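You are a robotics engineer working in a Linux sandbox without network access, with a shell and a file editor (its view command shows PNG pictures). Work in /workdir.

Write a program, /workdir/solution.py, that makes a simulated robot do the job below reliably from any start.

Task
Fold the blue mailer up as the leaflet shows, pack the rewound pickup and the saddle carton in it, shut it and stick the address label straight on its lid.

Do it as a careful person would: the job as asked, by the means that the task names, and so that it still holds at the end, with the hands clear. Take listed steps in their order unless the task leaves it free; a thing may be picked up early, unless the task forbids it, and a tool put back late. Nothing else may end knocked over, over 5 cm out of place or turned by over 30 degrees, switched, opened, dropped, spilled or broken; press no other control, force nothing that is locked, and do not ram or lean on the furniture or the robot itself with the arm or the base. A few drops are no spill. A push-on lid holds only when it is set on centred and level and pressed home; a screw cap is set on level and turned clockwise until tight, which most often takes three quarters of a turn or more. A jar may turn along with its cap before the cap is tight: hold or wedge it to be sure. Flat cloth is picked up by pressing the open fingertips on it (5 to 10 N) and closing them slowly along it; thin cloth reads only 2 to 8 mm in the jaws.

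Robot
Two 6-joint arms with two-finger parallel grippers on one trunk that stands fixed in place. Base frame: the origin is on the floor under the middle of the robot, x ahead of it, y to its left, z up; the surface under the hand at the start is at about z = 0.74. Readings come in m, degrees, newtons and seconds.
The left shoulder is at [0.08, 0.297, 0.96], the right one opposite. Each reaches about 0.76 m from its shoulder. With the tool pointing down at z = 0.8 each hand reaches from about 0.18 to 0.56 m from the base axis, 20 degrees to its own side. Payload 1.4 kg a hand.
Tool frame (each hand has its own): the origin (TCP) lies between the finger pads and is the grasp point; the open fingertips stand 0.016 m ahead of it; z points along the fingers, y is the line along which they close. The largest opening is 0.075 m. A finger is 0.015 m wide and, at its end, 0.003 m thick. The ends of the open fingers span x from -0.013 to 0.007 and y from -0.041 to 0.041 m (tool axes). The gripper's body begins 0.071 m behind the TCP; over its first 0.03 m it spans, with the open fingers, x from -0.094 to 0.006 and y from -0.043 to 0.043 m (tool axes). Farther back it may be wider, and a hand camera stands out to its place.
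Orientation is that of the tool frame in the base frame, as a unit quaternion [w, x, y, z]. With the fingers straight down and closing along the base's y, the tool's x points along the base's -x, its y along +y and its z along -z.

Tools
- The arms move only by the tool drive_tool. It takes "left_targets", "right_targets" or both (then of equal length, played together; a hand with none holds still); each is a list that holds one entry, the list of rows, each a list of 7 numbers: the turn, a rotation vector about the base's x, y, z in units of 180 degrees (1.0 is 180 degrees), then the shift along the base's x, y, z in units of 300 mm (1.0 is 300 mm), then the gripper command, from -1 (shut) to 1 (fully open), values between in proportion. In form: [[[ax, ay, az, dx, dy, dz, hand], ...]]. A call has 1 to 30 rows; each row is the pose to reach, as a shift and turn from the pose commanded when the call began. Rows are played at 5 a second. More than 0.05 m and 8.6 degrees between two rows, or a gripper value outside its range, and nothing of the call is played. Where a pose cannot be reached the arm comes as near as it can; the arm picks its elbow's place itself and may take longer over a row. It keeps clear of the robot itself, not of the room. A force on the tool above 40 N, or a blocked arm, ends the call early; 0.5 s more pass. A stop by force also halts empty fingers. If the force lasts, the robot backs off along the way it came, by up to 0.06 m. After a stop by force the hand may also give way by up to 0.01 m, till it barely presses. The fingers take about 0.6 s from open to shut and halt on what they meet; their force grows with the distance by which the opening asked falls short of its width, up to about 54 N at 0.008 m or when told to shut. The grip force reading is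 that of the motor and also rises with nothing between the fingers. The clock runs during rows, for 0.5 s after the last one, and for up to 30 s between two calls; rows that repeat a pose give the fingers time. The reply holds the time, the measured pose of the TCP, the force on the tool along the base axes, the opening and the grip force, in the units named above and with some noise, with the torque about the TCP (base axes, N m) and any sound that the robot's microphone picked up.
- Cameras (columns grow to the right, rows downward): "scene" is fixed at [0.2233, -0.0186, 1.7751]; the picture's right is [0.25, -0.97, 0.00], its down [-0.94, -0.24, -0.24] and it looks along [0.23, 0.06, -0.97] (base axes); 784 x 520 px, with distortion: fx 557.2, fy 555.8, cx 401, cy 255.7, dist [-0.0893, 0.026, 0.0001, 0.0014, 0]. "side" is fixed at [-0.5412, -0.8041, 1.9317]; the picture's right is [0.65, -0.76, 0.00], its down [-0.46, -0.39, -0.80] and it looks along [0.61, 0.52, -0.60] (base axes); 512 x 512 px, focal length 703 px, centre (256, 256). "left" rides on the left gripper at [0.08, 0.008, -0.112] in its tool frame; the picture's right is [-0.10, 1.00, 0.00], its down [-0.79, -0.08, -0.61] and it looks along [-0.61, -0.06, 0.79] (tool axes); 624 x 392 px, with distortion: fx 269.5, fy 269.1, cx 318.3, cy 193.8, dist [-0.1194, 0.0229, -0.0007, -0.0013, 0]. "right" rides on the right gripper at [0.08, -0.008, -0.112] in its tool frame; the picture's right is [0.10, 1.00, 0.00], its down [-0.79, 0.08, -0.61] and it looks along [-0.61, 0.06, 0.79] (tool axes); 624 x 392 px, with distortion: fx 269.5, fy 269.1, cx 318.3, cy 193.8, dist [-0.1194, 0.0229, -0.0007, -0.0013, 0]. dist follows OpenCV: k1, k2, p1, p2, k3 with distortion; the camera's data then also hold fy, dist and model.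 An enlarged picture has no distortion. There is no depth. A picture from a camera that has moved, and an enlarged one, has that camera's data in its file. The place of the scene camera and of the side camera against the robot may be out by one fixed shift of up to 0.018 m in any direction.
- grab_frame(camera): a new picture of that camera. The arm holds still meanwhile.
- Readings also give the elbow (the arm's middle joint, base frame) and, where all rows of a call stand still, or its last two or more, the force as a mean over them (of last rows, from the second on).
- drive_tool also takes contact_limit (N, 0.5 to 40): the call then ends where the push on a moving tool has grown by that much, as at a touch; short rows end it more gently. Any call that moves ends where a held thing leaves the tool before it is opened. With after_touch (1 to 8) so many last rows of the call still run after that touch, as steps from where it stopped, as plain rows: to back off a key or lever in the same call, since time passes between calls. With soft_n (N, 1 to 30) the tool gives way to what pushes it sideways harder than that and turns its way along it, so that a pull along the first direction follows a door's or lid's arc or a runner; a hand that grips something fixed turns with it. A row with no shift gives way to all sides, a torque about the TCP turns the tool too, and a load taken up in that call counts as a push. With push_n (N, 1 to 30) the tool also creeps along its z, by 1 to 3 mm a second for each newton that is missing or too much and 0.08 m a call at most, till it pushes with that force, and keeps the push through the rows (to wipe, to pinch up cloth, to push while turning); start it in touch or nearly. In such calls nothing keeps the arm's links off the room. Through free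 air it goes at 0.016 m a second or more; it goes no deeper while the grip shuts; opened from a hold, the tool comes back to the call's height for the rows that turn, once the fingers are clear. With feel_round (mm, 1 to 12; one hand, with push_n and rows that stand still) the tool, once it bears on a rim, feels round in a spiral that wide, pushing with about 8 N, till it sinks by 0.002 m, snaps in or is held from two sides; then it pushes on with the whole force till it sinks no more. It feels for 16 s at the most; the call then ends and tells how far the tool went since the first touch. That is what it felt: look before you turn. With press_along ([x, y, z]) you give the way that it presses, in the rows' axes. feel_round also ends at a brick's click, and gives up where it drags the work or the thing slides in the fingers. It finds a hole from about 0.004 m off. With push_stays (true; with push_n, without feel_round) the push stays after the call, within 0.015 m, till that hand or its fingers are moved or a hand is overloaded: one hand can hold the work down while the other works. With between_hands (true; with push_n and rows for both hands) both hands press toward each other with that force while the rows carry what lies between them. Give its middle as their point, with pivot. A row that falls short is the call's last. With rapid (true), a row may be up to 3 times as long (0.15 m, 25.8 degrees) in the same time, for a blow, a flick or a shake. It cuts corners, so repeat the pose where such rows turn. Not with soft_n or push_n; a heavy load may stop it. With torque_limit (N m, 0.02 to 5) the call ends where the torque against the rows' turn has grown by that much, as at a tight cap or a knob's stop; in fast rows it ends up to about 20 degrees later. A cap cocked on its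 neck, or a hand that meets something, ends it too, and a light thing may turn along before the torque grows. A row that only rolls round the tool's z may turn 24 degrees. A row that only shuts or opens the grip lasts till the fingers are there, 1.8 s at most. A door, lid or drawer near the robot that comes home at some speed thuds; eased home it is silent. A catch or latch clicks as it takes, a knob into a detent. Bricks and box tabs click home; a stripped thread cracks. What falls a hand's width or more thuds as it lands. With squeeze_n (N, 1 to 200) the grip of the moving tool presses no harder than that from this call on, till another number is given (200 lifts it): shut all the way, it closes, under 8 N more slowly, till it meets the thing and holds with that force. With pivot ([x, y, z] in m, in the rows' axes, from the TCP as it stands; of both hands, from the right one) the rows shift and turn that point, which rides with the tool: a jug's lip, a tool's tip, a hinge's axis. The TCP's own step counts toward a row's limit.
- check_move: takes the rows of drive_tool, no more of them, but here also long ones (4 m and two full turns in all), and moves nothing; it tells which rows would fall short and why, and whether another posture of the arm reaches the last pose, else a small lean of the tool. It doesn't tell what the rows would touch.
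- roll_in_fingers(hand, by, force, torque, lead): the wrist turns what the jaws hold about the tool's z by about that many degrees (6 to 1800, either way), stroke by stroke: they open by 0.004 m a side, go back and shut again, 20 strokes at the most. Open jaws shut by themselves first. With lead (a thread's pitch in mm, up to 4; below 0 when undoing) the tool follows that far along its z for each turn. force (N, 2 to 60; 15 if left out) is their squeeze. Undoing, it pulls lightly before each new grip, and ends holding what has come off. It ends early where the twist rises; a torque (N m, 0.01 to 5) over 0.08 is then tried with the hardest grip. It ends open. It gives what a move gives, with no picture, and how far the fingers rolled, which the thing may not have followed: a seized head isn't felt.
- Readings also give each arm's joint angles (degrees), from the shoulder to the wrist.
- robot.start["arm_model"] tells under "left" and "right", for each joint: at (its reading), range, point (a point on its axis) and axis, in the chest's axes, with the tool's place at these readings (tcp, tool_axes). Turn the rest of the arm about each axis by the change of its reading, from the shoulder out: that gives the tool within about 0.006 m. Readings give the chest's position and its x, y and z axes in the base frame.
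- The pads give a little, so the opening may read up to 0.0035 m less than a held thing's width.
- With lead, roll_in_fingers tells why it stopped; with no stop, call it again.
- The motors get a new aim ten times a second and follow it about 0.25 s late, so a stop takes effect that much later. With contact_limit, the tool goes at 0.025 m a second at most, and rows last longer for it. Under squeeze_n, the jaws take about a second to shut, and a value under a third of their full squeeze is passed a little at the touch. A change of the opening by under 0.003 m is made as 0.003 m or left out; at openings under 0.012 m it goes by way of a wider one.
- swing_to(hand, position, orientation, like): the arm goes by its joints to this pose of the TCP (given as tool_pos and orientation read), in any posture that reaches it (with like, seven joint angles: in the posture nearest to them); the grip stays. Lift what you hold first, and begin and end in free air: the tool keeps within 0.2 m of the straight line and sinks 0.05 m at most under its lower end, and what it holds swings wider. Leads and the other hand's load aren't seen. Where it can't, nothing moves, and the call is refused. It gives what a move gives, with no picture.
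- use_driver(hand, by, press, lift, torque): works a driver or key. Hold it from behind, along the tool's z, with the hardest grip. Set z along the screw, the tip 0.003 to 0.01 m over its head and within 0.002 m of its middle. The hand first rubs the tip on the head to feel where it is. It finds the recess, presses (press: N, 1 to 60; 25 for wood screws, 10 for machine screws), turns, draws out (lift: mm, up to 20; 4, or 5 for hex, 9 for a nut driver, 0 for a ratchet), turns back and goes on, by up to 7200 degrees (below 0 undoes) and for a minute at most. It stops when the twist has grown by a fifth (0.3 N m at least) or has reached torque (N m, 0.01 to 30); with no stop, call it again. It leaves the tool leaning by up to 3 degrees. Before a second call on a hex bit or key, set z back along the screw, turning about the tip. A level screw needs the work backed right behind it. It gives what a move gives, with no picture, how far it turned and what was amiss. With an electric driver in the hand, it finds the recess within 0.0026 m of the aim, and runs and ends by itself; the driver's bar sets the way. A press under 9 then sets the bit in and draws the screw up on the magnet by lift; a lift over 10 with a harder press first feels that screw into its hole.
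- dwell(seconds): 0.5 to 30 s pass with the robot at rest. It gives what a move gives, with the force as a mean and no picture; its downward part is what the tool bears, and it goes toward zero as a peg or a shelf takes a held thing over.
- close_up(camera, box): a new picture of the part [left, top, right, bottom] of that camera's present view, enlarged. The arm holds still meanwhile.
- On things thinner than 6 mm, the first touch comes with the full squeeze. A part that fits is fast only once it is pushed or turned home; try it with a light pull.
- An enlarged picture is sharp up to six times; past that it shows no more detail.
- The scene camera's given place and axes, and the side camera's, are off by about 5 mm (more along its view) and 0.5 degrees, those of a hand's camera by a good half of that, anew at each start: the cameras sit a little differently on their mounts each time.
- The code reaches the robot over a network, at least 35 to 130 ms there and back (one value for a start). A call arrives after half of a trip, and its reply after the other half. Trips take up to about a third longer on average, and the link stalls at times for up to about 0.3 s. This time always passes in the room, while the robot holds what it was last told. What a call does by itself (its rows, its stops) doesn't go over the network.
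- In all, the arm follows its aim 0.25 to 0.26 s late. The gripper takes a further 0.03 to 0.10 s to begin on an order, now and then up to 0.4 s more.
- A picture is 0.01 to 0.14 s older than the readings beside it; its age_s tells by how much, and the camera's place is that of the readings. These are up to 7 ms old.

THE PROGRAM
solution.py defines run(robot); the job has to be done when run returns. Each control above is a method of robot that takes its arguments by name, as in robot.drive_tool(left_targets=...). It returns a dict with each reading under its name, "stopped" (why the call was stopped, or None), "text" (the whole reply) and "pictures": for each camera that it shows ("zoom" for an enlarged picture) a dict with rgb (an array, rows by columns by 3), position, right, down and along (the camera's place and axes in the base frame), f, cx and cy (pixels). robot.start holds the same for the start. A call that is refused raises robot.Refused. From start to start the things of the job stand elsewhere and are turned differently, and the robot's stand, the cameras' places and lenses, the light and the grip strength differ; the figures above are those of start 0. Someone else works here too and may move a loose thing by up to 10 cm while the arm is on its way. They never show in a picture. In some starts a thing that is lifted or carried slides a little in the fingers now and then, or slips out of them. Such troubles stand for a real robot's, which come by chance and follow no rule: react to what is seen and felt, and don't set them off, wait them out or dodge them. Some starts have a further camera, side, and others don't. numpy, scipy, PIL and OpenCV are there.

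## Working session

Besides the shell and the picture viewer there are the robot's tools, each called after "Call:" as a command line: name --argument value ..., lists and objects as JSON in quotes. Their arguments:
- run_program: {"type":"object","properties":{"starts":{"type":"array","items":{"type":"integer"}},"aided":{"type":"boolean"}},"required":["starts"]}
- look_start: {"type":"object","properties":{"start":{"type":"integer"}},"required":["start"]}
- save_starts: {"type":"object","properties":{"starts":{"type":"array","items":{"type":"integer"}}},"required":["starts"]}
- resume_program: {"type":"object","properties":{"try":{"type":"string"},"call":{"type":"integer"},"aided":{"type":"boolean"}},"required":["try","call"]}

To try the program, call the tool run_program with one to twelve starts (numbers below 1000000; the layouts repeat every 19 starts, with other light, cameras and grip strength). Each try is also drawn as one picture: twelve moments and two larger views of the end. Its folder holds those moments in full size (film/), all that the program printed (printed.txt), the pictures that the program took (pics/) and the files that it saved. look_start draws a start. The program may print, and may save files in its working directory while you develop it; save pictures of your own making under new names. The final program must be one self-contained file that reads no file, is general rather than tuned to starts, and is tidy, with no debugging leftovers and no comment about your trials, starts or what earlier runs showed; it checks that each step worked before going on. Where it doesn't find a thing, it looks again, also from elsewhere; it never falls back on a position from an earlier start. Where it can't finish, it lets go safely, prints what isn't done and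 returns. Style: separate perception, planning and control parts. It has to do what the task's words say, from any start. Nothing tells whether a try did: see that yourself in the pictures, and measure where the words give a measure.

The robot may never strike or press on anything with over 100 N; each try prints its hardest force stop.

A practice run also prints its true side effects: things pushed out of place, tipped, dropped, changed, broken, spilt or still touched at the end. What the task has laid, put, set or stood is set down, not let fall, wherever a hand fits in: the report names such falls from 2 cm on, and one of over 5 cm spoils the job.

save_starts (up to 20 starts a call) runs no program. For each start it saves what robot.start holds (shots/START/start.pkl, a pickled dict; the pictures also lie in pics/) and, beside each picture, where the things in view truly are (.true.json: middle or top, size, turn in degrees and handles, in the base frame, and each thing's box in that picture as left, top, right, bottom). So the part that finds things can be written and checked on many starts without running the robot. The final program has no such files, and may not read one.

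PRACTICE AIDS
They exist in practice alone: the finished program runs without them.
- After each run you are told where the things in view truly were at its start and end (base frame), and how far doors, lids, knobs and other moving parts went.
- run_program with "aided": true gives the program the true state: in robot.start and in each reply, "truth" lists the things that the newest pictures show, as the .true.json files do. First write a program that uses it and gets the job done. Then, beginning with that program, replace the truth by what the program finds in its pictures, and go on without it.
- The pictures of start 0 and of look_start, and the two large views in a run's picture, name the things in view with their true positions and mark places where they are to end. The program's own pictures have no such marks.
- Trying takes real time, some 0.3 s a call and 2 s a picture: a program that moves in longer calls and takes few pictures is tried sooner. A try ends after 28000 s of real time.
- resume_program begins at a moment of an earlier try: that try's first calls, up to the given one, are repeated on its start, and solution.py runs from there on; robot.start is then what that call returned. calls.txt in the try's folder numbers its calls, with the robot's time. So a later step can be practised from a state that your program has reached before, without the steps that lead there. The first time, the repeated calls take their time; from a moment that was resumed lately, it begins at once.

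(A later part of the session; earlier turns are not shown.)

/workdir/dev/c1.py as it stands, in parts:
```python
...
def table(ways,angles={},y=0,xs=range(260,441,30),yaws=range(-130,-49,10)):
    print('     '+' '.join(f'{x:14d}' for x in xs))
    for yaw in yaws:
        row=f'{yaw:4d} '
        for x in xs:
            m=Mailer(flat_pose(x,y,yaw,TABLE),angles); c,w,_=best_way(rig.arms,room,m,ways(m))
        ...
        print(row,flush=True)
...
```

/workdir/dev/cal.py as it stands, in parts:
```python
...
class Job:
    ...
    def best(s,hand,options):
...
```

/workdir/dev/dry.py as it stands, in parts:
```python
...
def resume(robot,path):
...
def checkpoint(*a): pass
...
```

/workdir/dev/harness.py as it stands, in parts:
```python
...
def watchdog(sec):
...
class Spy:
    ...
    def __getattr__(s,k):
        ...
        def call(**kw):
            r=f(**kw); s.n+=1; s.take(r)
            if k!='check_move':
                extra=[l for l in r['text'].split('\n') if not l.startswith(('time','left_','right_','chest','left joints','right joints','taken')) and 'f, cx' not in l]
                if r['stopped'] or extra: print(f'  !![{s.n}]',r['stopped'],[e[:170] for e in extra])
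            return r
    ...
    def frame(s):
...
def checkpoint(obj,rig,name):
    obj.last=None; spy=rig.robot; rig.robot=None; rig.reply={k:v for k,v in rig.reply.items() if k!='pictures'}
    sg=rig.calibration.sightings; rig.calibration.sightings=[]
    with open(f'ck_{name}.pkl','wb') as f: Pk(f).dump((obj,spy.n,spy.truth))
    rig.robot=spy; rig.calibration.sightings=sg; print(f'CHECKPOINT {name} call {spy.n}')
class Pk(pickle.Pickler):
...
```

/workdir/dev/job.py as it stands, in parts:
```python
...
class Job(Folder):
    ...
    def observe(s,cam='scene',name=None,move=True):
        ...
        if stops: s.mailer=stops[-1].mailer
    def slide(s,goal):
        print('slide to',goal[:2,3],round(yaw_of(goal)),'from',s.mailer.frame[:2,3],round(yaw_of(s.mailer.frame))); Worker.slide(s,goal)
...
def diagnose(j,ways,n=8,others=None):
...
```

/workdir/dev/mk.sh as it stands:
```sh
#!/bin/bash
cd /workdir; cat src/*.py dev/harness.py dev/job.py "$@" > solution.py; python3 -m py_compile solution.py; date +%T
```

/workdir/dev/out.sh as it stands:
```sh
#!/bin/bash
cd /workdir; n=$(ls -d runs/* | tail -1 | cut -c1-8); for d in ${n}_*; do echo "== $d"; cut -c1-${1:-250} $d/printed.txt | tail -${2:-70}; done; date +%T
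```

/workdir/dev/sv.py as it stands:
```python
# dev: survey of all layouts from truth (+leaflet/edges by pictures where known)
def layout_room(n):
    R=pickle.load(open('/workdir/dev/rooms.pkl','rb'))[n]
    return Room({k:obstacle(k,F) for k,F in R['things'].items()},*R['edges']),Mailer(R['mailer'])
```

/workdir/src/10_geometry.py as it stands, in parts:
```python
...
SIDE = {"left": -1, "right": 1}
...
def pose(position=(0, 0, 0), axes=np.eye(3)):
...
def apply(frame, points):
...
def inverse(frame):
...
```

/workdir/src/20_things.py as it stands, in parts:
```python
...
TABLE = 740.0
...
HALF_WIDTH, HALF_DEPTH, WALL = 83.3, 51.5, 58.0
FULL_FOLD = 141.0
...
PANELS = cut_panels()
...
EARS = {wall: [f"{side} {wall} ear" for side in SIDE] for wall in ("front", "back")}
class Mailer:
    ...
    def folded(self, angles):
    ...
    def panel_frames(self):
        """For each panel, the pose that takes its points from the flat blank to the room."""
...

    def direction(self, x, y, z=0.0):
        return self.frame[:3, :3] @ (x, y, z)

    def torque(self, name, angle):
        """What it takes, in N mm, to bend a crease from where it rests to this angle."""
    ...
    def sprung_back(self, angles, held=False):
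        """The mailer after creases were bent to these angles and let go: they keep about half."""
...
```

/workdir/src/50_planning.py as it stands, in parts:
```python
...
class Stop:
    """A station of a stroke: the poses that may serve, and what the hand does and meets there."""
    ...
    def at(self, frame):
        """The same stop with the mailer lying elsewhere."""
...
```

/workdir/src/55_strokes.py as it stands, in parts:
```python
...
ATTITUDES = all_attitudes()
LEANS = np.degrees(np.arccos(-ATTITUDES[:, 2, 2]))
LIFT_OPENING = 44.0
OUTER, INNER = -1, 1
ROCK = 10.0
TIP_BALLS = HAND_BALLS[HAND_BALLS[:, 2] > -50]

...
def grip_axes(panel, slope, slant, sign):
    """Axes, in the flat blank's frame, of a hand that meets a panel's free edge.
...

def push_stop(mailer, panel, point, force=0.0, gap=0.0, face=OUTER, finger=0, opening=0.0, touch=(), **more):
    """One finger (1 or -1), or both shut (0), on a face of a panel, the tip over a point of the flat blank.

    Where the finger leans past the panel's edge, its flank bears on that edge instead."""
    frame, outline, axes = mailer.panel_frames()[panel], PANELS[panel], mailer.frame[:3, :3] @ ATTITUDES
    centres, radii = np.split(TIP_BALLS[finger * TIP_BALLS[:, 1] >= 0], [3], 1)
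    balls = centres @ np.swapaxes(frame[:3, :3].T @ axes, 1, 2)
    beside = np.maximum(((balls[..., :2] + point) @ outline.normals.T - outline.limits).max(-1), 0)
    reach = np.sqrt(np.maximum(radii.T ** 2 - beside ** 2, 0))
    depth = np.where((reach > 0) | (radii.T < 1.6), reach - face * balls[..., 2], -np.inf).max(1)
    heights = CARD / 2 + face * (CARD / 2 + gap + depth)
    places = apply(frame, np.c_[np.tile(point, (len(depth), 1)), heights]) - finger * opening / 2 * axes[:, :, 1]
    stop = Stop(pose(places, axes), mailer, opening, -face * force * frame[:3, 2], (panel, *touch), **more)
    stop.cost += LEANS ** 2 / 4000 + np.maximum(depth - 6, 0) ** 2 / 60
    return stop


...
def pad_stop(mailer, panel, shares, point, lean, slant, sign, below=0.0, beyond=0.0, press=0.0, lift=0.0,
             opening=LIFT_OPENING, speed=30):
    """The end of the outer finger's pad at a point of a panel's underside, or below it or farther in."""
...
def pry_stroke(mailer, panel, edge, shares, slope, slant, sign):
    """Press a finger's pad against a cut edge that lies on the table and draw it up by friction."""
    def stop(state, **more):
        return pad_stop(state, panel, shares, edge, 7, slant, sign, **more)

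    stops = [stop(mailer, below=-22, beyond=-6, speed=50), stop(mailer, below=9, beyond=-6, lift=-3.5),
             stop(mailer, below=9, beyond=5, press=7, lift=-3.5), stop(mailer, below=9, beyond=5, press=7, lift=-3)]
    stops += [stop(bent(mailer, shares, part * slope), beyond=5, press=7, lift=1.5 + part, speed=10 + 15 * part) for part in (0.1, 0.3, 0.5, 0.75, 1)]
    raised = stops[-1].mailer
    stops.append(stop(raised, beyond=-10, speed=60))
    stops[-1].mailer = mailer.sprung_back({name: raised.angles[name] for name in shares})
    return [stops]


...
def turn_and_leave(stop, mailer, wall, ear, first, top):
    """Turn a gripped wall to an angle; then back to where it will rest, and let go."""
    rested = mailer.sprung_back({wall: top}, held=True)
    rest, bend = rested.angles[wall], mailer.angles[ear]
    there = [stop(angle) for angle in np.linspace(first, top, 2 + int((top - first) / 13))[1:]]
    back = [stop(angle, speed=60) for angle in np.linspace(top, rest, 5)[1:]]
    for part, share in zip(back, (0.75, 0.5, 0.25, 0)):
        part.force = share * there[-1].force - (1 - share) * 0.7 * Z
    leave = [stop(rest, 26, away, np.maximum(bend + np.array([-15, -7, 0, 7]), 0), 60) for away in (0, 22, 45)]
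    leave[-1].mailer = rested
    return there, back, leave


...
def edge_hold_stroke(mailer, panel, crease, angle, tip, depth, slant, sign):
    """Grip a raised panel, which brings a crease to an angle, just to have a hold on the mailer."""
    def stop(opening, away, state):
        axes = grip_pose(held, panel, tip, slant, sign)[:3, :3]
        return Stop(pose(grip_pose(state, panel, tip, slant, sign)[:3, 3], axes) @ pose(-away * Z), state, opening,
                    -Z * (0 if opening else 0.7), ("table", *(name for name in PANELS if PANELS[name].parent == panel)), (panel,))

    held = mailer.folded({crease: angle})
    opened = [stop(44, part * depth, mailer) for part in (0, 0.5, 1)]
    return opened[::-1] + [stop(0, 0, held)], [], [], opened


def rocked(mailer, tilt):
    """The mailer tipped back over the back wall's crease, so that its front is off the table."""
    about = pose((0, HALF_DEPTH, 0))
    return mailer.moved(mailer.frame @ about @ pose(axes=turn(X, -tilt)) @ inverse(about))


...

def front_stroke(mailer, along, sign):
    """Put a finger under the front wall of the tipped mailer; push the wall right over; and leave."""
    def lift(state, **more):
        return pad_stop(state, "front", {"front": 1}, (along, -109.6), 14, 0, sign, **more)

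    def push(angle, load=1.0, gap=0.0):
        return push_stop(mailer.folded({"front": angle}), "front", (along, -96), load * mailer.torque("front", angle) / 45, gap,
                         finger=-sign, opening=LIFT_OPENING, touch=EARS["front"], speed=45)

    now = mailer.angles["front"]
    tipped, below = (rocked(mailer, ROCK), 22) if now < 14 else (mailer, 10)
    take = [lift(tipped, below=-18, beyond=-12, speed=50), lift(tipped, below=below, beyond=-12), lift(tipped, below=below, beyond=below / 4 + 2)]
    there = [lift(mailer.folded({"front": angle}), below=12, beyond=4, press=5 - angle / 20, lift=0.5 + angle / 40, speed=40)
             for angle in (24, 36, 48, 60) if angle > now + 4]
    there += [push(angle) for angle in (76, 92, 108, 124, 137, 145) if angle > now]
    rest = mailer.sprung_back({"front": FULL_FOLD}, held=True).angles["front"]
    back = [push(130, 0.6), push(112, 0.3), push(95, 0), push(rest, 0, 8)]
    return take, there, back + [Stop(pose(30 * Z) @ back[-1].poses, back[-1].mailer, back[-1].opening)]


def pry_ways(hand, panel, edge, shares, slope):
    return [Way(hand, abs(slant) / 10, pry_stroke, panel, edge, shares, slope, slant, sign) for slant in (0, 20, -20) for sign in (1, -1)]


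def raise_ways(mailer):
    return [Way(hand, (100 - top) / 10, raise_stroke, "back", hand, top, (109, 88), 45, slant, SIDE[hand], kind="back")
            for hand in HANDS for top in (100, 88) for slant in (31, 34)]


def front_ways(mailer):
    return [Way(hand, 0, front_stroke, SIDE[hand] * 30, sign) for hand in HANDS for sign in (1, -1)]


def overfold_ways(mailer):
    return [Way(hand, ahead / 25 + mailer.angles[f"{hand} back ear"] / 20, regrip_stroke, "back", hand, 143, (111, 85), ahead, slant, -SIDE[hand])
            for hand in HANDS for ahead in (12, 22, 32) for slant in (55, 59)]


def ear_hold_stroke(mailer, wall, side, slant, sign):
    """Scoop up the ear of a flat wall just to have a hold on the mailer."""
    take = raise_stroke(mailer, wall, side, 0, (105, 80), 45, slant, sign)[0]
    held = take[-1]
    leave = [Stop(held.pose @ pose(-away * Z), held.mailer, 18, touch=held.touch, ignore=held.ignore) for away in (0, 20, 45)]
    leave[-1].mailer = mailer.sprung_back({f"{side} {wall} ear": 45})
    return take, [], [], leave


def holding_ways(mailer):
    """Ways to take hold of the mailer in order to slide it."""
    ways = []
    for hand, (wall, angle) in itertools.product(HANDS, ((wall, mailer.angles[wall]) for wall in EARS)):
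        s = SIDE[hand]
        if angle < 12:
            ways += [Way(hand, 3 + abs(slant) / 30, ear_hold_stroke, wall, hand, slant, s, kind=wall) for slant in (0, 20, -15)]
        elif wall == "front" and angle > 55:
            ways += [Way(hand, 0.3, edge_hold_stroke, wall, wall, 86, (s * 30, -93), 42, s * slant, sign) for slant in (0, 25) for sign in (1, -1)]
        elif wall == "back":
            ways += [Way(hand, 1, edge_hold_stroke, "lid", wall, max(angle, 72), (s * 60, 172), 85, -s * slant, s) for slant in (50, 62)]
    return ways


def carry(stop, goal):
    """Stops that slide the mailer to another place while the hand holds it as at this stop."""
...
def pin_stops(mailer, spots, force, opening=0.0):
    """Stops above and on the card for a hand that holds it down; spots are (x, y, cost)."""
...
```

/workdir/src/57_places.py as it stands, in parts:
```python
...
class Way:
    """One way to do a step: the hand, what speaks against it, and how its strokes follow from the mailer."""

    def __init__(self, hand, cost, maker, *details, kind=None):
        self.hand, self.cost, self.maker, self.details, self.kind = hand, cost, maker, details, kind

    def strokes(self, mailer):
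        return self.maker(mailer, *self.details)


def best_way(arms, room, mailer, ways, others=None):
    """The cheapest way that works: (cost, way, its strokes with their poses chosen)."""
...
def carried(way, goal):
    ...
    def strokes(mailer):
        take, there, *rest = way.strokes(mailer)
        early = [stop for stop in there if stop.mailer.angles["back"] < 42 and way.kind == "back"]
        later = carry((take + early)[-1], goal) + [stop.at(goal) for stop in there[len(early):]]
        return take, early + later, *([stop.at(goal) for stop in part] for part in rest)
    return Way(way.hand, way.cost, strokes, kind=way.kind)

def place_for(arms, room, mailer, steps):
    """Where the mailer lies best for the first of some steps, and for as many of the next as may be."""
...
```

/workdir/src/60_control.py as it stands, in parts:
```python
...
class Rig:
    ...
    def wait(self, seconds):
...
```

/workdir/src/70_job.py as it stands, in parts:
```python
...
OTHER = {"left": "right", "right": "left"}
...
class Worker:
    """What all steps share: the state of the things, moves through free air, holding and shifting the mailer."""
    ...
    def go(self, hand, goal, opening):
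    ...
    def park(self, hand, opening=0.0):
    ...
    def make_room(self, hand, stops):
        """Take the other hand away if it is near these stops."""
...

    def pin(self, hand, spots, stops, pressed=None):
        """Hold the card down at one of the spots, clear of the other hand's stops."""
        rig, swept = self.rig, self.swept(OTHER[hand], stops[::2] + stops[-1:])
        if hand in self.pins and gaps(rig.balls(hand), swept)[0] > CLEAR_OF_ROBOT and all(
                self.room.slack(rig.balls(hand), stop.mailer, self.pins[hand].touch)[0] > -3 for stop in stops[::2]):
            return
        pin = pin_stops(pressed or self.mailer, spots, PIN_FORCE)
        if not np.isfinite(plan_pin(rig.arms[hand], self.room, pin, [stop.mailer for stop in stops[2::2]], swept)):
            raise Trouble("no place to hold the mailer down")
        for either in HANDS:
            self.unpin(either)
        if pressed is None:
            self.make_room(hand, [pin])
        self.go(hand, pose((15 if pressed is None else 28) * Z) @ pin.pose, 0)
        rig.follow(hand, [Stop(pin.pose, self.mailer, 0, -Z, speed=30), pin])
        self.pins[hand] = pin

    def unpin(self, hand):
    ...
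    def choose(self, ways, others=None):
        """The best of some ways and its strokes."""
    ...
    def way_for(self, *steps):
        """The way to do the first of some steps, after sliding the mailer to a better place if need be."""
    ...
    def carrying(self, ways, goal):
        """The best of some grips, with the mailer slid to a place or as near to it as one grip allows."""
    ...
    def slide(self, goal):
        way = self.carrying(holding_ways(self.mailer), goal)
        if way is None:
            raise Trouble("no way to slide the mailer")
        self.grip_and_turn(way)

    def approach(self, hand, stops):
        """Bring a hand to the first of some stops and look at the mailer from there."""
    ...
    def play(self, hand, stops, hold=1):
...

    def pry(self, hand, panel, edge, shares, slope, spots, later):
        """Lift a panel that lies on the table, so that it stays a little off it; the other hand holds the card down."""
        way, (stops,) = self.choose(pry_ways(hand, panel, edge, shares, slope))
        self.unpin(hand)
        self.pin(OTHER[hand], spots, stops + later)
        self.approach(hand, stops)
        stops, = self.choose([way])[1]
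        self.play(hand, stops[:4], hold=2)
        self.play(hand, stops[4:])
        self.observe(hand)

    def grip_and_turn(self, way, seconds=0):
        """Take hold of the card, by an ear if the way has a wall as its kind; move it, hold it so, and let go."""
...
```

View /tmp/lay.png

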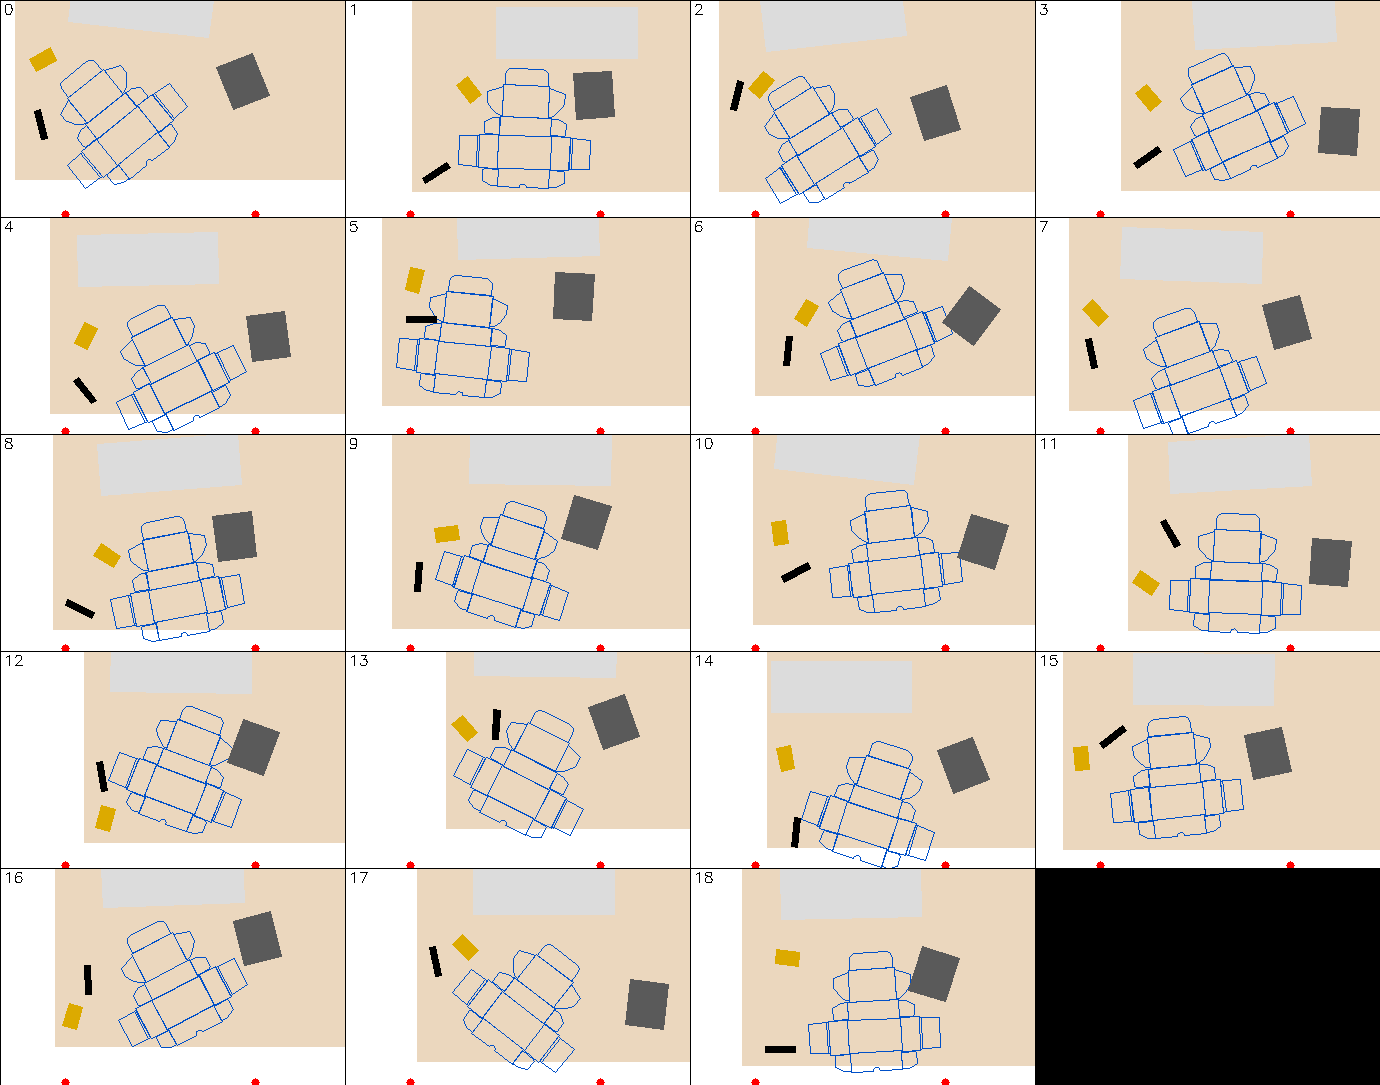

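```bash
cd /workdir && cp -r src /tmp/src_before_ears && python3 - <<'E'
import re
p='src/55_strokes.py'; s=open(p).read()
s=s.replace("ROCK = 10.0\n","")
s=s.replace('''def push_stop(mailer, panel, point, force=0.0, gap=0.0, face=OUTER, finger=0, opening=0.0, touch=(), **more):''','''def push_stop(mailer, panel, point, force=0.0, gap=0.0, face=OUTER, finger=0, opening=0.0, touch=(), attitudes=ATTITUDES, **more):''')
s=s.replace("mailer.panel_frames()[panel], PANELS[panel], mailer.frame[:3, :3] @ ATTITUDES","mailer.panel_frames()[panel], PANELS[panel], mailer.frame[:3, :3] @ attitudes")
s=s.replace("stop.cost += LEANS ** 2 / 4000 + np.maximum(depth - 6, 0) ** 2 / 60","stop.cost += 1.7 * (1 + attitudes[:, 2, 2]) + np.maximum(depth - 6, 0) ** 2 / 60")
s=s.replace('''    stops[-1].mailer = mailer.sprung_back({name: raised.angles[name] for name in shares})
    return [stops]''','''    stops[-1].mailer = mailer.sprung_back({name: raised.angles[name] for name in shares})
    return stops[:4], stops[4:-1], stops[-1:]''')
s=s.replace("    return there, back, leave\n","    return there, back + leave\n")
s=s.replace("return opened[::-1] + [stop(0, 0, held)], [], [], opened","return opened[::-1] + [stop(0, 0, held)], [], opened")
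s=s.replace("    return take, [], [], leave\n","    return take, [], leave\n")
a=s.index("def rocked("); b=s.index("def front_stroke(")
s=s[:a]+s[b:]
a=s.index("def front_stroke("); b=s.index("def ear_hold_stroke(")
s=s[:a]+'''def front_stroke(mailer, along, sign):
    """Put a finger under the edge of the front wall, which stands a little off the table, and push it right over."""
    def lift(state, **more):
        return pad_stop(state, "front", {"front": 1}, (along, -109.6), 14, 0, sign, **more)

    def push(angle, load=1.0, gap=0.0):
        return push_stop(mailer.folded({"front": angle}), "front", (along, -96), load * mailer.torque("front", angle) / 45, gap,
                         finger=-sign, opening=LIFT_OPENING, touch=EARS["front"], speed=45)

    now = mailer.angles["front"]
    take = [lift(mailer, below=-18, beyond=-12, speed=50), lift(mailer, below=14, beyond=-12), lift(mailer, below=14, beyond=4)]
    there = [lift(mailer.folded({"front": angle}), below=12, beyond=4, press=5 - angle / 20, lift=0.5 + angle / 40, speed=40)
             for angle in (24, 36, 48, 60) if angle > now + 4]
    there += [push(angle) for angle in (76, 92, 108, 124, 137, 145) if angle > now]
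    rest = mailer.sprung_back({"front": FULL_FOLD}, held=True).angles["front"]
    back = [push(130, 0.6), push(112, 0.3), push(95, 0), push(rest, 0, 8)]
    return take, there, back + [Stop(pose(30 * Z) @ back[-1].poses, back[-1].mailer, back[-1].opening)]


def ear_stroke(mailer, wall, side):
    """Push the ear of a raised wall right round, low down, where it bends the wall least."""
    s, w, ear = SIDE[side], 1 if wall == "back" else -1, f"{side} {wall} ear"

    def push(angle, load=1.0, gap=0.0):
        return push_stop(mailer.folded({ear: angle}), ear, (s * 114, w * 73), load * mailer.torque(ear, angle) / 34, gap, speed=55)

    now, rest = mailer.angles[ear], mailer.sprung_back({ear: FULL_FOLD}, held=True).angles[ear]
    there = [push(angle) for angle in (25, 50, 75, 100, 120, 138, 154) if angle > now + 5]
    return [push(now, 0, 13), push(now, 0)], there, [push(130, 0.5), push(105, 0), push(rest, 0, 9)]


def side_creases(side):
    return [f"{side} {part}" for part in ("outer", "top", "inner")]


def roll_stroke(mailer, side, sign):
    """Curl a side flap up and over with one finger, back its outer wall with the other, and pinch it home."""
    s, (outer, top, inner) = SIDE[side], side_creases(side)
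    ears = [f"{side} {wall} ear" for wall in EARS]

    def push(wall, hem, lean, reach=36, opening=None, gap=0.0, speed=40):
        angles = {name: max(angle, mailer.angles[name]) for name, angle in ((outer, wall), (top, hem / 2), (inner, hem / 2))}
        state = mailer.folded(angles | {ear: max(mailer.angles[ear], angles[outer]) for ear in ears})
        frames, attitudes = state.panel_frames(), np.array([grip_axes(outer, 90 - lean, s * slant, sign) for slant in range(-40, 11, 10)])
        point, force = (s * (148.1 + reach), 0), 0 if gap else mailer.torque(top, angles[top]) / reach
        if opening is None:
            across = -sign * state.frame[:3, :3] @ attitudes[0, :, 1]
            opening = apply(inverse(frames[outer]), apply(frames[inner], (*point, 0)))[2] / -(across @ frames[outer][:3, 2])
        stop = push_stop(state, inner, point, force, gap, finger=sign, opening=min(opening, 62), touch=("table", outer, top),
                         attitudes=attitudes, speed=speed, ignore=(outer, top, inner, *ears) if hem > 130 else ())
        if wall > 50:
            held = np.cross(stop.pose[:3, 3] + sign * stop.pose[:3, 1] * opening / 2 - state.point(s * HALF_WIDTH, 0), stop.force)
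            stop.force += frames[outer][:3, 2] * (mailer.torque(outer, wall) - held @ state.direction(*PANELS[outer].axis)) / 40
        return stop

    take = [push(0, 0, 54, 70, 0, 9), push(0, 0, 54, 48, 0, 4)]
    there = [push(22, 16, 54, 44, 0), push(33, 35, 54, 40, 20), push(45, 56, 55, 36, 45), push(56, 75, 56), push(67, 80, 48),
             push(79, 84, 37), push(91, 88, 24), push(91, 112, 8), push(91, 140, 0), push(91, 162, 0, speed=30)]
    shut = mailer.folded(dict.fromkeys([outer, top, inner, *ears], 90))
    poses = pose(shut.point(s * 80, 0, 22), there[-1].poses[:, :3, :3])
    pinch = [Stop(pose(lift * Z) @ poses, shut, opening, ignore=there[-1].ignore, speed=speed)
             for lift, opening, speed in ((0, 0, 25), (0, 24, 50), (50, 24, 60))]
    return take, there + pinch[:1], pinch[1:]


def spots_near(x, y, xs, ys):
    """Places to hold the card down, each with a cost for its distance from the best."""
    return [(a, b, np.hypot(a - x, b - y) / 30) for a in xs for b in ys]


def ear_spots(wall, side):
    s, w = SIDE[side], 1 if wall == "back" else -1
    return spots_near(-s * 10, w * 10, [-s * x for x in (10, 35, 50)], [w * y for y in (-15, 10)])


def far_spots(side):
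    return spots_near(-SIDE[side] * 45, 0, [-SIDE[side] * x for x in (25, 45, 60)], (-18, 0, 18))


def pry_ways(mailer, panel):
    """Ways to lift an ear or a side flap that lies on the table, so that it stays a little off it."""
    side, part = panel.split()[:2]
    s = SIDE[side]
    if part in EARS:
        edges, shares, slope, spots = [(s * 127.5, 76 if part == "back" else -76)], {panel: 1}, 42, ear_spots(part, side)
    else:
        edges, shares, slope, spots = [(s * 204.3, y) for y in (-22, 22)], dict(zip(side_creases(side), (0.48, 0.28, 0.24))), 62, far_spots(side)
    return [Way(side, abs(slant) / 10, pry_stroke, panel, edge, shares, slope, slant, sign, spots=spots)
            for edge in edges for slant in (0, 20, -20) for sign in (1, -1)]


def raise_ways(mailer):
    return [Way(hand, (100 - top) / 10, raise_stroke, "back", hand, top, (109, 88), 45, slant, SIDE[hand],
                spots=ear_spots("back", hand), lifts=f"{hand} back ear")
            for hand in HANDS for top in (100, 88) for slant in (31, 34)]


def lift_ways(mailer):
    return [Way(hand, 0, raise_stroke, "front", hand, 50, (109, 88), 45, slant, SIDE[hand],
                spots=ear_spots("front", hand), lifts=f"{hand} front ear") for hand in HANDS for slant in (15, 31)]


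def front_ways(mailer):
    return [Way(hand, 0, front_stroke, SIDE[hand] * 30, sign,
                spots=spots_near(-SIDE[hand] * 10, 15, [-SIDE[hand] * x for x in (0, 10, 35, 50, 65)], (15, 35)))
            for hand in HANDS for sign in (1, -1)]


def overfold_ways(mailer):
    return [Way(hand, ahead / 25 + mailer.angles[f"{hand} back ear"] / 20, regrip_stroke, "back", hand, 143, (111, 85), ahead, slant, -SIDE[hand],
                spots=spots_near(-SIDE[hand] * 120, 0, [-SIDE[hand] * x for x in (120, 135, 165)], (-30, 0)))
            for hand in HANDS for ahead in (12, 22, 32) for slant in (55, 59)]


def ear_ways(mailer, wall, side):
    return [Way(side, 0, ear_stroke, wall, side, spots=far_spots(side))]


def roll_ways(mailer, side):
    return [Way(side, 0, roll_stroke, side, sign, spots=far_spots(side), lifts=f"{side} inner") for sign in (1, -1)]


'''+s[b:]
s=s.replace("ear_hold_stroke, wall, hand, slant, s, kind=wall) for slant in (0, 20, -15)]","""ear_hold_stroke, wall, hand, slant, s, spots=ear_spots(wall, hand), lifts=f"{hand} {wall} ear")
                     for slant in (0, 20, -15)]""")
open(p,'w').write(s)

p='src/57_places.py'; s=open(p).read()
s=s.replace('''    """One way to do a step: the hand, what speaks against it, and how its strokes follow from the mailer."""

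    def __init__(self, hand, cost, maker, *details, kind=None):
        self.hand, self.cost, self.maker, self.details, self.kind = hand, cost, maker, details, kind
''','''    """One way to do a step: the hand, what speaks against it, and how its strokes follow from the mailer.

    The strokes are three lists of stops: to take up the card, to bend it, and to leave it. The other hand
    holds the mailer down at one of the spots. A way that lifts a panel needs it a little off the table."""

    def __init__(self, hand, cost, maker, *details, spots=(), lifts=None):
        self.hand, self.cost, self.maker, self.details, self.spots, self.lifts = hand, cost, maker, details, spots, lifts
''')
s=s.replace('''        take, there, *rest = way.strokes(mailer)
        early = [stop for stop in there if stop.mailer.angles["back"] < 42 and way.kind == "back"]
        later = carry((take + early)[-1], goal) + [stop.at(goal) for stop in there[len(early):]]
        return take, early + later, *([stop.at(goal) for stop in part] for part in rest)
    return Way(way.hand, way.cost, strokes, kind=way.kind)''','''        take, there, back = way.strokes(mailer)
        early = [stop for stop in there if stop.mailer.angles["back"] < 42]
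        later = carry((take + early)[-1], goal) + [stop.at(goal) for stop in there[len(early):]]
        return take, early + later, [stop.at(goal) for stop in back]
    return Way(way.hand, way.cost, strokes, spots=way.spots, lifts=way.lifts)''')
open(p,'w').write(s)

p='src/70_job.py'; s=open(p).read()
s=s.replace("def pin(self, hand, spots, stops, pressed=None):","def pin(self, hand, spots, stops):").replace("pin_stops(pressed or self.mailer,","pin_stops(self.mailer,")
s=s.replace('''        if pressed is None:
            self.make_room(hand, [pin])
        self.go(hand, pose((15 if pressed is None else 28) * Z) @ pin.pose, 0)''','''        self.make_room(hand, [pin])
        self.go(hand, pose(15 * Z) @ pin.pose, 0)''')
s=s.replace("        self.grip_and_turn(way)\n","        self.perform(way)\n")
a=s.index("    def pry(self")
s=s[:a]+'''    def perform(self, way, seconds=0):
        """Take up the card, bend it, hold it so for a while, and leave it."""
        hand, other = way.hand, OTHER[way.hand]
        if way.lifts and self.mailer.rise(way.lifts) < 6:
            self.perform(self.choose(pry_ways(self.mailer, way.lifts))[0])
        take, there, back = self.choose([way])[1]
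        slides = not np.allclose(back[-1].mailer.frame, self.mailer.frame)
        self.unpin(hand)
        if way.spots:
            self.pin(other, way.spots, take if slides else take + there + back)
        else:
            self.park(other)
        self.approach(hand, take + there)
        take, there, back = self.choose([way])[1]
        self.play(hand, take, hold=2)
        if slides:
            self.park(other)
        self.play(hand, there)
        if seconds:
            self.rig.wait(seconds)
        self.play(hand, back)
        self.observe(hand)


class Folder(Worker):
    """The steps of the leaflet."""

    def raise_walls(self):
        steps = [raise_ways, lift_ways, front_ways, overfold_ways]
        way = self.way_for(*steps)
        goal = place_for(self.rig.arms, self.room, way.strokes(self.mailer)[-1][-1].mailer, steps[1:])
        self.perform(self.carrying([way], goal) or way, 8)
        self.perform(self.way_for(*steps[1:]), 3)
        self.perform(self.way_for(*steps[2:]), 15)
        self.perform(self.way_for(overfold_ways), 15)

    def fold_ears(self):
        for side, wall in itertools.product(HANDS, EARS):
            self.perform(self.way_for(functools.partial(ear_ways, wall=wall, side=side)), 4)

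    def roll_sides(self):
        for side in HANDS:
            self.perform(self.way_for(functools.partial(roll_ways, side=side)), 1)
'''
open(p,'w').write(s)

p='src/20_things.py'; s=open(p).read()
s=s.replace('''    def direction(self, x, y, z=0.0):''','''    def rise(self, name):
        """How high above the table the underside of a panel's free edge is."""
        panel = PANELS[name]
        edge = panel.outline[np.argmax(panel.outline @ panel.outward[:2])]
        return apply(self.panel_frames()[name], (*edge, 0))[2] - TABLE

    def direction(self, x, y, z=0.0):''')
open(p,'w').write(s)
E
cat > dev/e23.py <<'E'
def run(robot):
    watchdog(1500)
    j=resume(robot,'027_start3/ck_cal.pkl'); rig=j.rig; spy=rig.robot
    j.raise_walls(); checkpoint(j,j.rig,'walls')
    j.fold_ears(); checkpoint(j,j.rig,'ears')
E
python3 - <<'E'
p='/workdir/dev/harness.py'; s=open(p).read()
s=s.replace("'right joints','taken'))","'right joints','taken','stops so far'))")
open(p,'w').write(s)
E
dev/mk.sh dev/e23.py && timeout 550 python3 dev/dry.py 3 2>&1 | cut -c1-220 | tail -40
```

```text
23:09:23
way left pry_stroke['leftbackear',(-127.5,76),42,0,-1] 0s 7@180c-90
way left strokes[] 0s 15@142c-92 45@141c-107 43@172c-115 43@171c-132 60@172c149 62@151c-148
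way right pry_stroke['rightfrontear',(127.5,-76),42,0,1] 0s 7@0c-90
way right raise_stroke['front','right',50,(109,88),45,31,1] 0s 15@-38c-92 30@-36c-97 53@-40c-113 49@-11c-118 49@-11c-118 55@-21c-118
way right front_stroke[30,-1] 0s 14@-90c0 12@-90c-0
way right regrip_stroke['back','right',143,(111,85),22,55,-1] 0s 36@12c164 36@-13c-174 45@-36c-160 60@-49c-151 40@-28c-166 35@7c166
way left ear_stroke['front','left'] 0s 36@-150c-48 36@-170c-50
way left ear_stroke['back','left'] 0s 36@-170c-50 36@-150c-48 48@-150c-50 60@-150c-52 48@-150c-50
way right ear_stroke['front','right'] 0s 24@-0c-156
way right ear_stroke['back','right'] 0s 36@10c178 36@-10c-178 36@-30c-174
sim s 234.2
```

Call:
resume_program --try "027_start3" --call 34 --aided true

```text
start 3: the program crashed; ended at 276 s after 73 calls; force stops 0; side effects: none; picture: runs/043_start3/film.png
truly, at the start (base frame, m): blue mailer middle [0.355, -0.138, 0.741], turned -66.0 degrees; rewound pickup middle [0.29, 0.15, 0.748], turned 126.0 degrees; blue mailer inside top [0.358, -0.136, 0.743], turned -66.0 degrees; saddle carton middle [0.476, 0.147, 0.748], turned 41.0 degrees; address label middle [0.341, -0.446, 0.815], turned -94.0 degrees; blue mailer right front ear middle [0.325, -0.263, 0.741], turned to -0.0 degrees (shut 90.0, open 0.0); blue mailer front wall middle [0.282, -0.171, 0.741], turned to 0.0 degrees (shut 90.0, open 0.0); blue mailer right outer wall middle [0.401, -0.24, 0.741], turned to -0.0 degrees (shut 90.0, open 0.0); blue mailer right wall top middle [0.414, -0.27, 0.741], turned to -0.0 degrees (shut 90.0, open 0.0); blue mailer right inner wall middle [0.427, -0.298, 0.741], turned to -0.0 degrees (shut 90.0, open 0.0); label feeder middle [0.383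, -0.45, 0.777], turned -94.0 degrees; blue mailer right back ear middle [0.469, -0.198, 0.741], turned to 0.0 degrees (shut 90.0, open 0.0); blue mailer left front ear middle [0.241, -0.077, 0.741], turned to -0.0 degrees (shut 90.0, open 0.0); blue mailer back wall middle [0.428, -0.104, 0.741], turned to -0.0 degrees (shut 90.0, open 0.0); blue mailer left outer wall middle [0.309, -0.035, 0.741], turned to -0.0 degrees (shut 90.0, open 0.0); blue mailer left wall top middle [0.295, -0.006, 0.741], turned to -0.0 degrees (shut 90.0, open 0.0)
truly, at the end (base frame, m): blue mailer middle [0.305, -0.088, 0.741], turned -114.0 degrees; rewound pickup middle [0.29, 0.15, 0.748], turned 125.0 degrees; blue mailer inside top [0.309, -0.089, 0.743], turned -114.0 degrees; saddle carton middle [0.476, 0.147, 0.748], turned 41.0 degrees; address label middle [0.341, -0.446, 0.815], turned -94.0 degrees; blue mailer right lid wing middle [0.371, -0.218, 0.831], turned to -1.1 degrees (shut 90.0, open 0.0); blue mailer tuck flap middle [0.441, -0.147, 0.897], turned to -0.0 degrees (shut 90.0, open 0.0); blue mailer right back ear middle [0.327, -0.209, 0.763], turned to 0.1 degrees (shut 90.0, open 0.0); blue mailer lid middle [0.408, -0.132, 0.831], turned to 9.4 degrees (shut 90.0, open 0.0); label feeder middle [0.383, -0.45, 0.777], turned -94.0 degrees; blue mailer right wall top middle [0.248, -0.221, 0.742], turned to 0.9 degrees (shut 90.0, open 0.0); blue mailer back wall middle [0.369, -0.116, 0.764], turned to 51.7 degrees (shut 90.0, open 0.0); blue mailer right inner wall middle [0.235, -0.25, 0.743], turned to -0.0 degrees (shut 90.0, open 0.0); blue mailer right outer wall middle [0.26, -0.191, 0.742], turned to 0.5 degrees (shut 90.0, open 0.0); blue mailer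 right front ear middle [0.208, -0.155, 0.768], turned to 22.2 degrees (shut 90.0, open 0.0); blue mailer left lid wing middle [0.445, -0.047, 0.831], turned to -1.4 degrees (shut 90.0, open 0.0)
truly, parts that move: blue mailer right front ear turns from 90 (shut) to 0 (open) degrees: -0 at the start, -0 to 45.9 on the way, 22.2 at the end; blue mailer front wall turns from 90 (shut) to 0 (open) degrees: 0 at the start, 0 to 94.7 on the way, 49.7 at the end; blue mailer right outer wall turns from 90 (shut) to 0 (open) degrees: -0 at the start, -0 to 0.9 on the way, 0.5 at the end; blue mailer right wall top turns from 90 (shut) to 0 (open) degrees: -0 at the start, -0 to 0.9 on the way, 0.9 at the end; blue mailer right inner wall turns from 90 (shut) to 0 (open) degrees: -0 at the start, -0 to -0 on the way, -0 at the end; blue mailer right back ear turns from 90 (shut) to 0 (open) degrees: 0 at the start, 0 to 0.1 on the way, 0.1 at the end; blue mailer left front ear turns from 90 (shut) to 0 (open) degrees: -0 at the start, -0 to 0.1 on the way, 0.1 at the end; blue mailer back wall turns from 90 (shut) to 0 (open) degrees: -0 at the start, -0 to 96.2 on the way, 51.7 at the end
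c-150 63@165c-155 63@159c-161
  moved [1.5 1.7] 0.0
[84] seen front=51 back=50 lbe=7 rfe=22
[85] 4/4 l[-60,92,116] e[0,3,0] F[1,3,1] o2.9 M[10,-11]y1t1 back=61/72 lid=11/-0
[86] 2/2 l[-39,77,117] e[-2,5,1] F[-4,-7,1] o2.9 M[10,-32]y-9t0 back=63/72 lid=9/-0
[87] 3/3 l[-135,141,126] e[0,-1,-5] F[-1,-1,-2] o44.3 M[10,-9]y4t0 back=52/50 lid=6/-0
  moved [ 9.9 -9.4] 3.6
[88] seen front=51 back=52 lid=6 lbe=7 rfe=22
slide to [ 400. -100.] -90 from [ 398.6 -106.6] -83
way left strokes[] 0s 63@174c-158 63@166c-166
[90] seen front=51 back=52 lid=6 lbe=7 rfe=22
[91] 4/4 l[-60,86,120] e[0,3,2] F[1,2,2] o2.9 M[9,-7]y1t0 back=63/72 lid=15/6
[92] 1/1 l[-53,92,120] e[2,0,2] F[-1,-3,1] o2.9 M[5,-8]y-6t0 back=65/72 lid=13/6
[93] 3/3 l[-133,129,130] e[2,-1,-8] F[0,-1,-2] o43.6 M[15,-13]y3t0 back=52/52
  moved [ 14.7 -13.3] 3.4
[94] seen front=51 back=52 lid=8 lbe=7 rfe=22
slide to [360. -80.] -100 from [ 386.7 -114.7] -87
way left strokes[] 0s 62@175c-162 62@168c-169 62@161c-176
[96] seen front=51 back=52 lid=8 lbe=7 rfe=22
[97] 4/4 l[-61,82,120] e[-1,2,2] F[1,3,1] o2.9 M[8,-8]y1t0 back=63/72 lid=17/8
[98] 2/2 l[-75,65,120] e[0,-2,2] F[0,-4,1] o2.9 M[-26,-37]y-11t0 back=66/72 lid=15/8
[99] 3/3 l[-136,125,141] e[-1,-1,1] F[1,-4,-1] o43.9 M[14,-13]y3t0 back=52/52
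  moved [ 14.5 -13.2] 3.4
[100] seen front=51 back=52 lid=9 lbe=7 rfe=22
slide to [ 320. -100.] -110 from [344.5 -92. ] -97
way right strokes[] 0s 62@5c-16 62@-2c-23 62@-9c-29
[103] seen front=51 back=52 lid=9 lbe=7 rfe=22
[104] 4/4 r[61,80,119] e[1,2,0] F[0,2,0] o2.9 M[-4,-6]y-1t1 back=65/72 lid=15/9
[105] 2/2 r[86,41,120] e[-1,2,2] F[1,3,1] o2.9 M[4,-28]y-13t1 back=67/72 lid=15/9
[106] 3/3 r[133,122,141] e[-2,-2,0] F[-2,-2,-1] o43.6 M[-6,-14]y-4t0 back=52/52
  moved [ -6.2 -14.5] -3.6
[107] seen front=51 back=52 lid=9 lbe=7 rfe=22
Traceback (most recent call last):
  File "solution.py", line 1724, in run
    j.raise_walls(); checkpoint(j,j.rig,'walls')
    ~~~~~~~~~~~~~^^
  File "solution.py", line 1567, in raise_walls
    self.perform(self.way_for(overfold_ways), 15)
                 ~~~~~~~~~~~~^^^^^^^^^^^^^^^
  File "solution.py", line 1503, in way_for
    raise Trouble("no place for the mailer where the card can be reached")
<run_path>.Trouble: no place for the mailer where the card can be reached
```

```bash
cd /workdir && dev/out.sh 200 200 | head -52
```

```text
== runs/043_start3
way left pry_stroke['leftbackear',(-127.5,76),42,0,-1] 0s 7@180c-90
[37] pin 0@-180c-135  r[14,9,0] e[4,-1,-3] F[0,1,20] o0.0 M[0,0]y-0t0 
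[39] seen 
[40] 4/4 l[-102,76,1] e[-2,0,-2] F[-7,-1,1] o43.2 M[0,0]y-0t0 
[41] 5/5 l[-96,76,26] e[-5,0,-5] F[-10,-2,3] o43.2 M[0,0]y-0t0 lbe=32/42
[42] 1/1 l[-101,75,38] e[1,-1,-4] F[2,0,0] o42.8 M[0,0]y-0t0 lbe=11/19
[43] seen lbe=11
way left strokes[] 0s 15@142c-92 45@141c-107 43@172c-115 43@171c-132 60@172c149 62@151c-148
[45] seen lbe=11
[47] 10/10 l[-103,82,21] e[-2,-6,0] F[-1,-2,1] o2.2 M[0,0]y-0t0 lbe=46/45
[51] 11/11 l[-129,145,28] e[-6,-6,-9] F[-1,-2,3] o2.2 M[-28,70]y-10t2 back=96/100 lbe=-3/20
[53] 7/7 l[-148,77,50] e[-1,-4,-4] F[0,-1,-1] o25.9 M[2,-2]y0t0 back=51/55 lbe=6/20
  moved [ 2.1 -1.9] 0.4
[54] seen back=51 lbe=6
way right pry_stroke['rightfrontear',(127.5,-76),42,0,1] 0s 7@-0c-90
[56] pin 12@-135c-67  l[-17,-12,-4] e[-7,-2,-7] F[-3,1,21] o0.0 M[0,0]y-0t0 
[58] seen back=51 lbe=6
[59] 4/4 r[101,-78,1] e[0,-2,-2] F[7,0,2] o45.7 M[0,0]y-0t0 
[60] 5/5 r[90,-78,29] e[-1,-2,-3] F[5,0,2] o45.4 M[0,0]y-0t0 rfe=42/42
[61] 1/1 r[102,-77,41] e[1,-2,-1] F[-1,0,-1] o45.0 M[0,0]y-0t0 rfe=17/19
[62] seen back=51 lbe=6 rfe=17
way right raise_stroke['front','right',50,(109,88),45,31,1] 0s 15@-38c-92 30@-36c-97 53@-40c-113 49@-11c-118 49@-11c-118 55@-21c-118
[64] seen back=51 lbe=6 rfe=17
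[65] 10/10 r[103,-84,24] e[2,4,2] F[0,1,2] o2.2 M[0,0]y-0t0 rfe=46/45
[66] 4/4 r[107,-61,34] e[2,3,-4] F[0,0,1] o2.2 M[0,0]y-0t0 rfe=31/20 front=48/50
[68] 7/7 r[138,-92,53] e[-2,0,-3] F[-1,1,-1] o25.9 M[0,0]y-0t0 front=24/26
[69] seen front=24 back=51 lbe=7 rfe=23
way right front_stroke[30,-1] 0s 14@-90c-0 12@-90c-0
[73] pin 48@-150c-101  l[-79,19,-7] e[-14,-16,-14] F[-4,-3,24] o0.0 M[0,0]y-0t0 
[75] seen front=24 back=51 lbe=7 rfe=23
[76] 3/3 r[30,-82,13] e[0,-2,0] F[-1,-1,0] o43.9 M[0,0]y-0t0 
[77] 9/9 r[34,-17,26] e[4,-23,-6] F[1,-5,4] o44.3 M[3,7]y4t0 front=95/145
[79] 5/5 r[30,-49,75] e[0,-1,-3] F[0,0,-1] o43.9 M[4,10]y5t0 front=51/79
  moved [ 3.9 10.5] 5.0
[80] seen front=51 back=50 lbe=7 rfe=22
slide to [ 400. -100.] -90 from [429.5 -84.3] -75
way left strokes[] 0s 63@171c-150 63@165c-155 63@159c-161
  moved [1.5 1.7] 0.0
[84] seen front=51 back=50 lbe=7 rfe=22
[85] 4/4 l[-60,92,116] e[0,3,0] F[1,3,1] o2.9 M[10,-11]y1t1 back=61/72 lid=11/-0
[86] 2/2 l[-39,77,117] e[-2,5,1] F[-4,-7,1] o2.9 M[10,-32]y-9t0 back=63/72 lid=9/-0
[87] 3/3 l[-135,141,126] e[0,-1,-5] F[-1,-1,-2] o44.3 M[10,-9]y4t0 back=52/50 lid=6/-0
  moved [ 9.9 -9.4] 3.6
[88] seen front=51 back=52 lid=6 lbe=7 rfe=22
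slide to [ 400. -100.] -90 from [ 398.6 -106.6] -83
way left strokes[] 0s 63@174c-158 63@166c-166
[90] seen front=51 back=52 lid=6 lbe=7 rfe=22
[91] 4/4 l[-60,86,120] e[0,3,2] F[1,2,2] o2.9 M[9,-7]y1t0 back=63/72 lid=15/6
[92] 1/1 l[-53,92,120] e[2,0,2] F[-1,-3,1] o2.9 M[5,-8]y-6t0 back=65/72 lid=13/6
[93] 3/3 l[-133,129,130] e[2,-1,-8] F[0,-1,-2] o43.6 M[15,-13]y3t0 back=52/52
  moved [ 14.7 -13.3] 3.4
```

```bash
cd /workdir && python3 - <<'E'
p='dev/job.py'; s=open(p).read()
s=s.replace("    def slide(s,goal):","""    def perform(s,way,seconds=0):
        Worker.perform(s,way,seconds); checkpoint(s,s.rig,str(s.rig.robot.n))
    def way_for(s,*steps):
        c=best_way(s.rig.arms,s.room,s.mailer,steps[0](s.mailer))[0]
        if c>3.5: print('cost',round(c,1)); diagnose(s,steps[0](s.mailer),3)
        return Worker.way_for(s,*steps)
    def slide(s,goal):""")
open(p,'w').write(s)
p='dev/harness.py'; s=open(p).read()
s=s.replace("print(f'CHECKPOINT {name} call {spy.n}')","print(f'CK {name} {spy.n}')")
open(p,'w').write(s)
E
cat > dev/e23.py <<'E'
def run(robot):
    watchdog(1500)
    j=resume(robot,'027_start3/ck_cal.pkl'); rig=j.rig; spy=rig.robot
    steps = [raise_ways, lift_ways, front_ways, overfold_ways]
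    way = j.way_for(*steps)
    goal = place_for(rig.arms, j.room, way.strokes(j.mailer)[-1][-1].mailer, steps[1:])
    j.perform(j.carrying([way], goal) or way, 8)
    j.perform(j.way_for(*steps[1:]), 3)
    j.perform(j.way_for(overfold_ways), 15)
    j.every=1
    j.perform(j.way_for(front_ways), 15)
E
dev/mk.sh dev/e23.py && timeout 550 python3 dev/dry.py 3 2>&1 | cut -c1-220 | tail -4
```

```text
23:13:27
way right raise_stroke['front','right',50,(109,88),45,31,1] 0s 15@-38c-92 30@-36c-97 53@-40c-113 49@-11c-118 49@-11c-118 55@-21c-118
way right regrip_stroke['back','right',143,(111,85),22,55,-1] 0s 36@12c164 36@-13c-174 45@-36c-160 60@-49c-151 40@-28c-166 35@7c166
way right front_stroke[30,-1] 0s 14@-90c0 12@-90c-0
sim s 145.4
```

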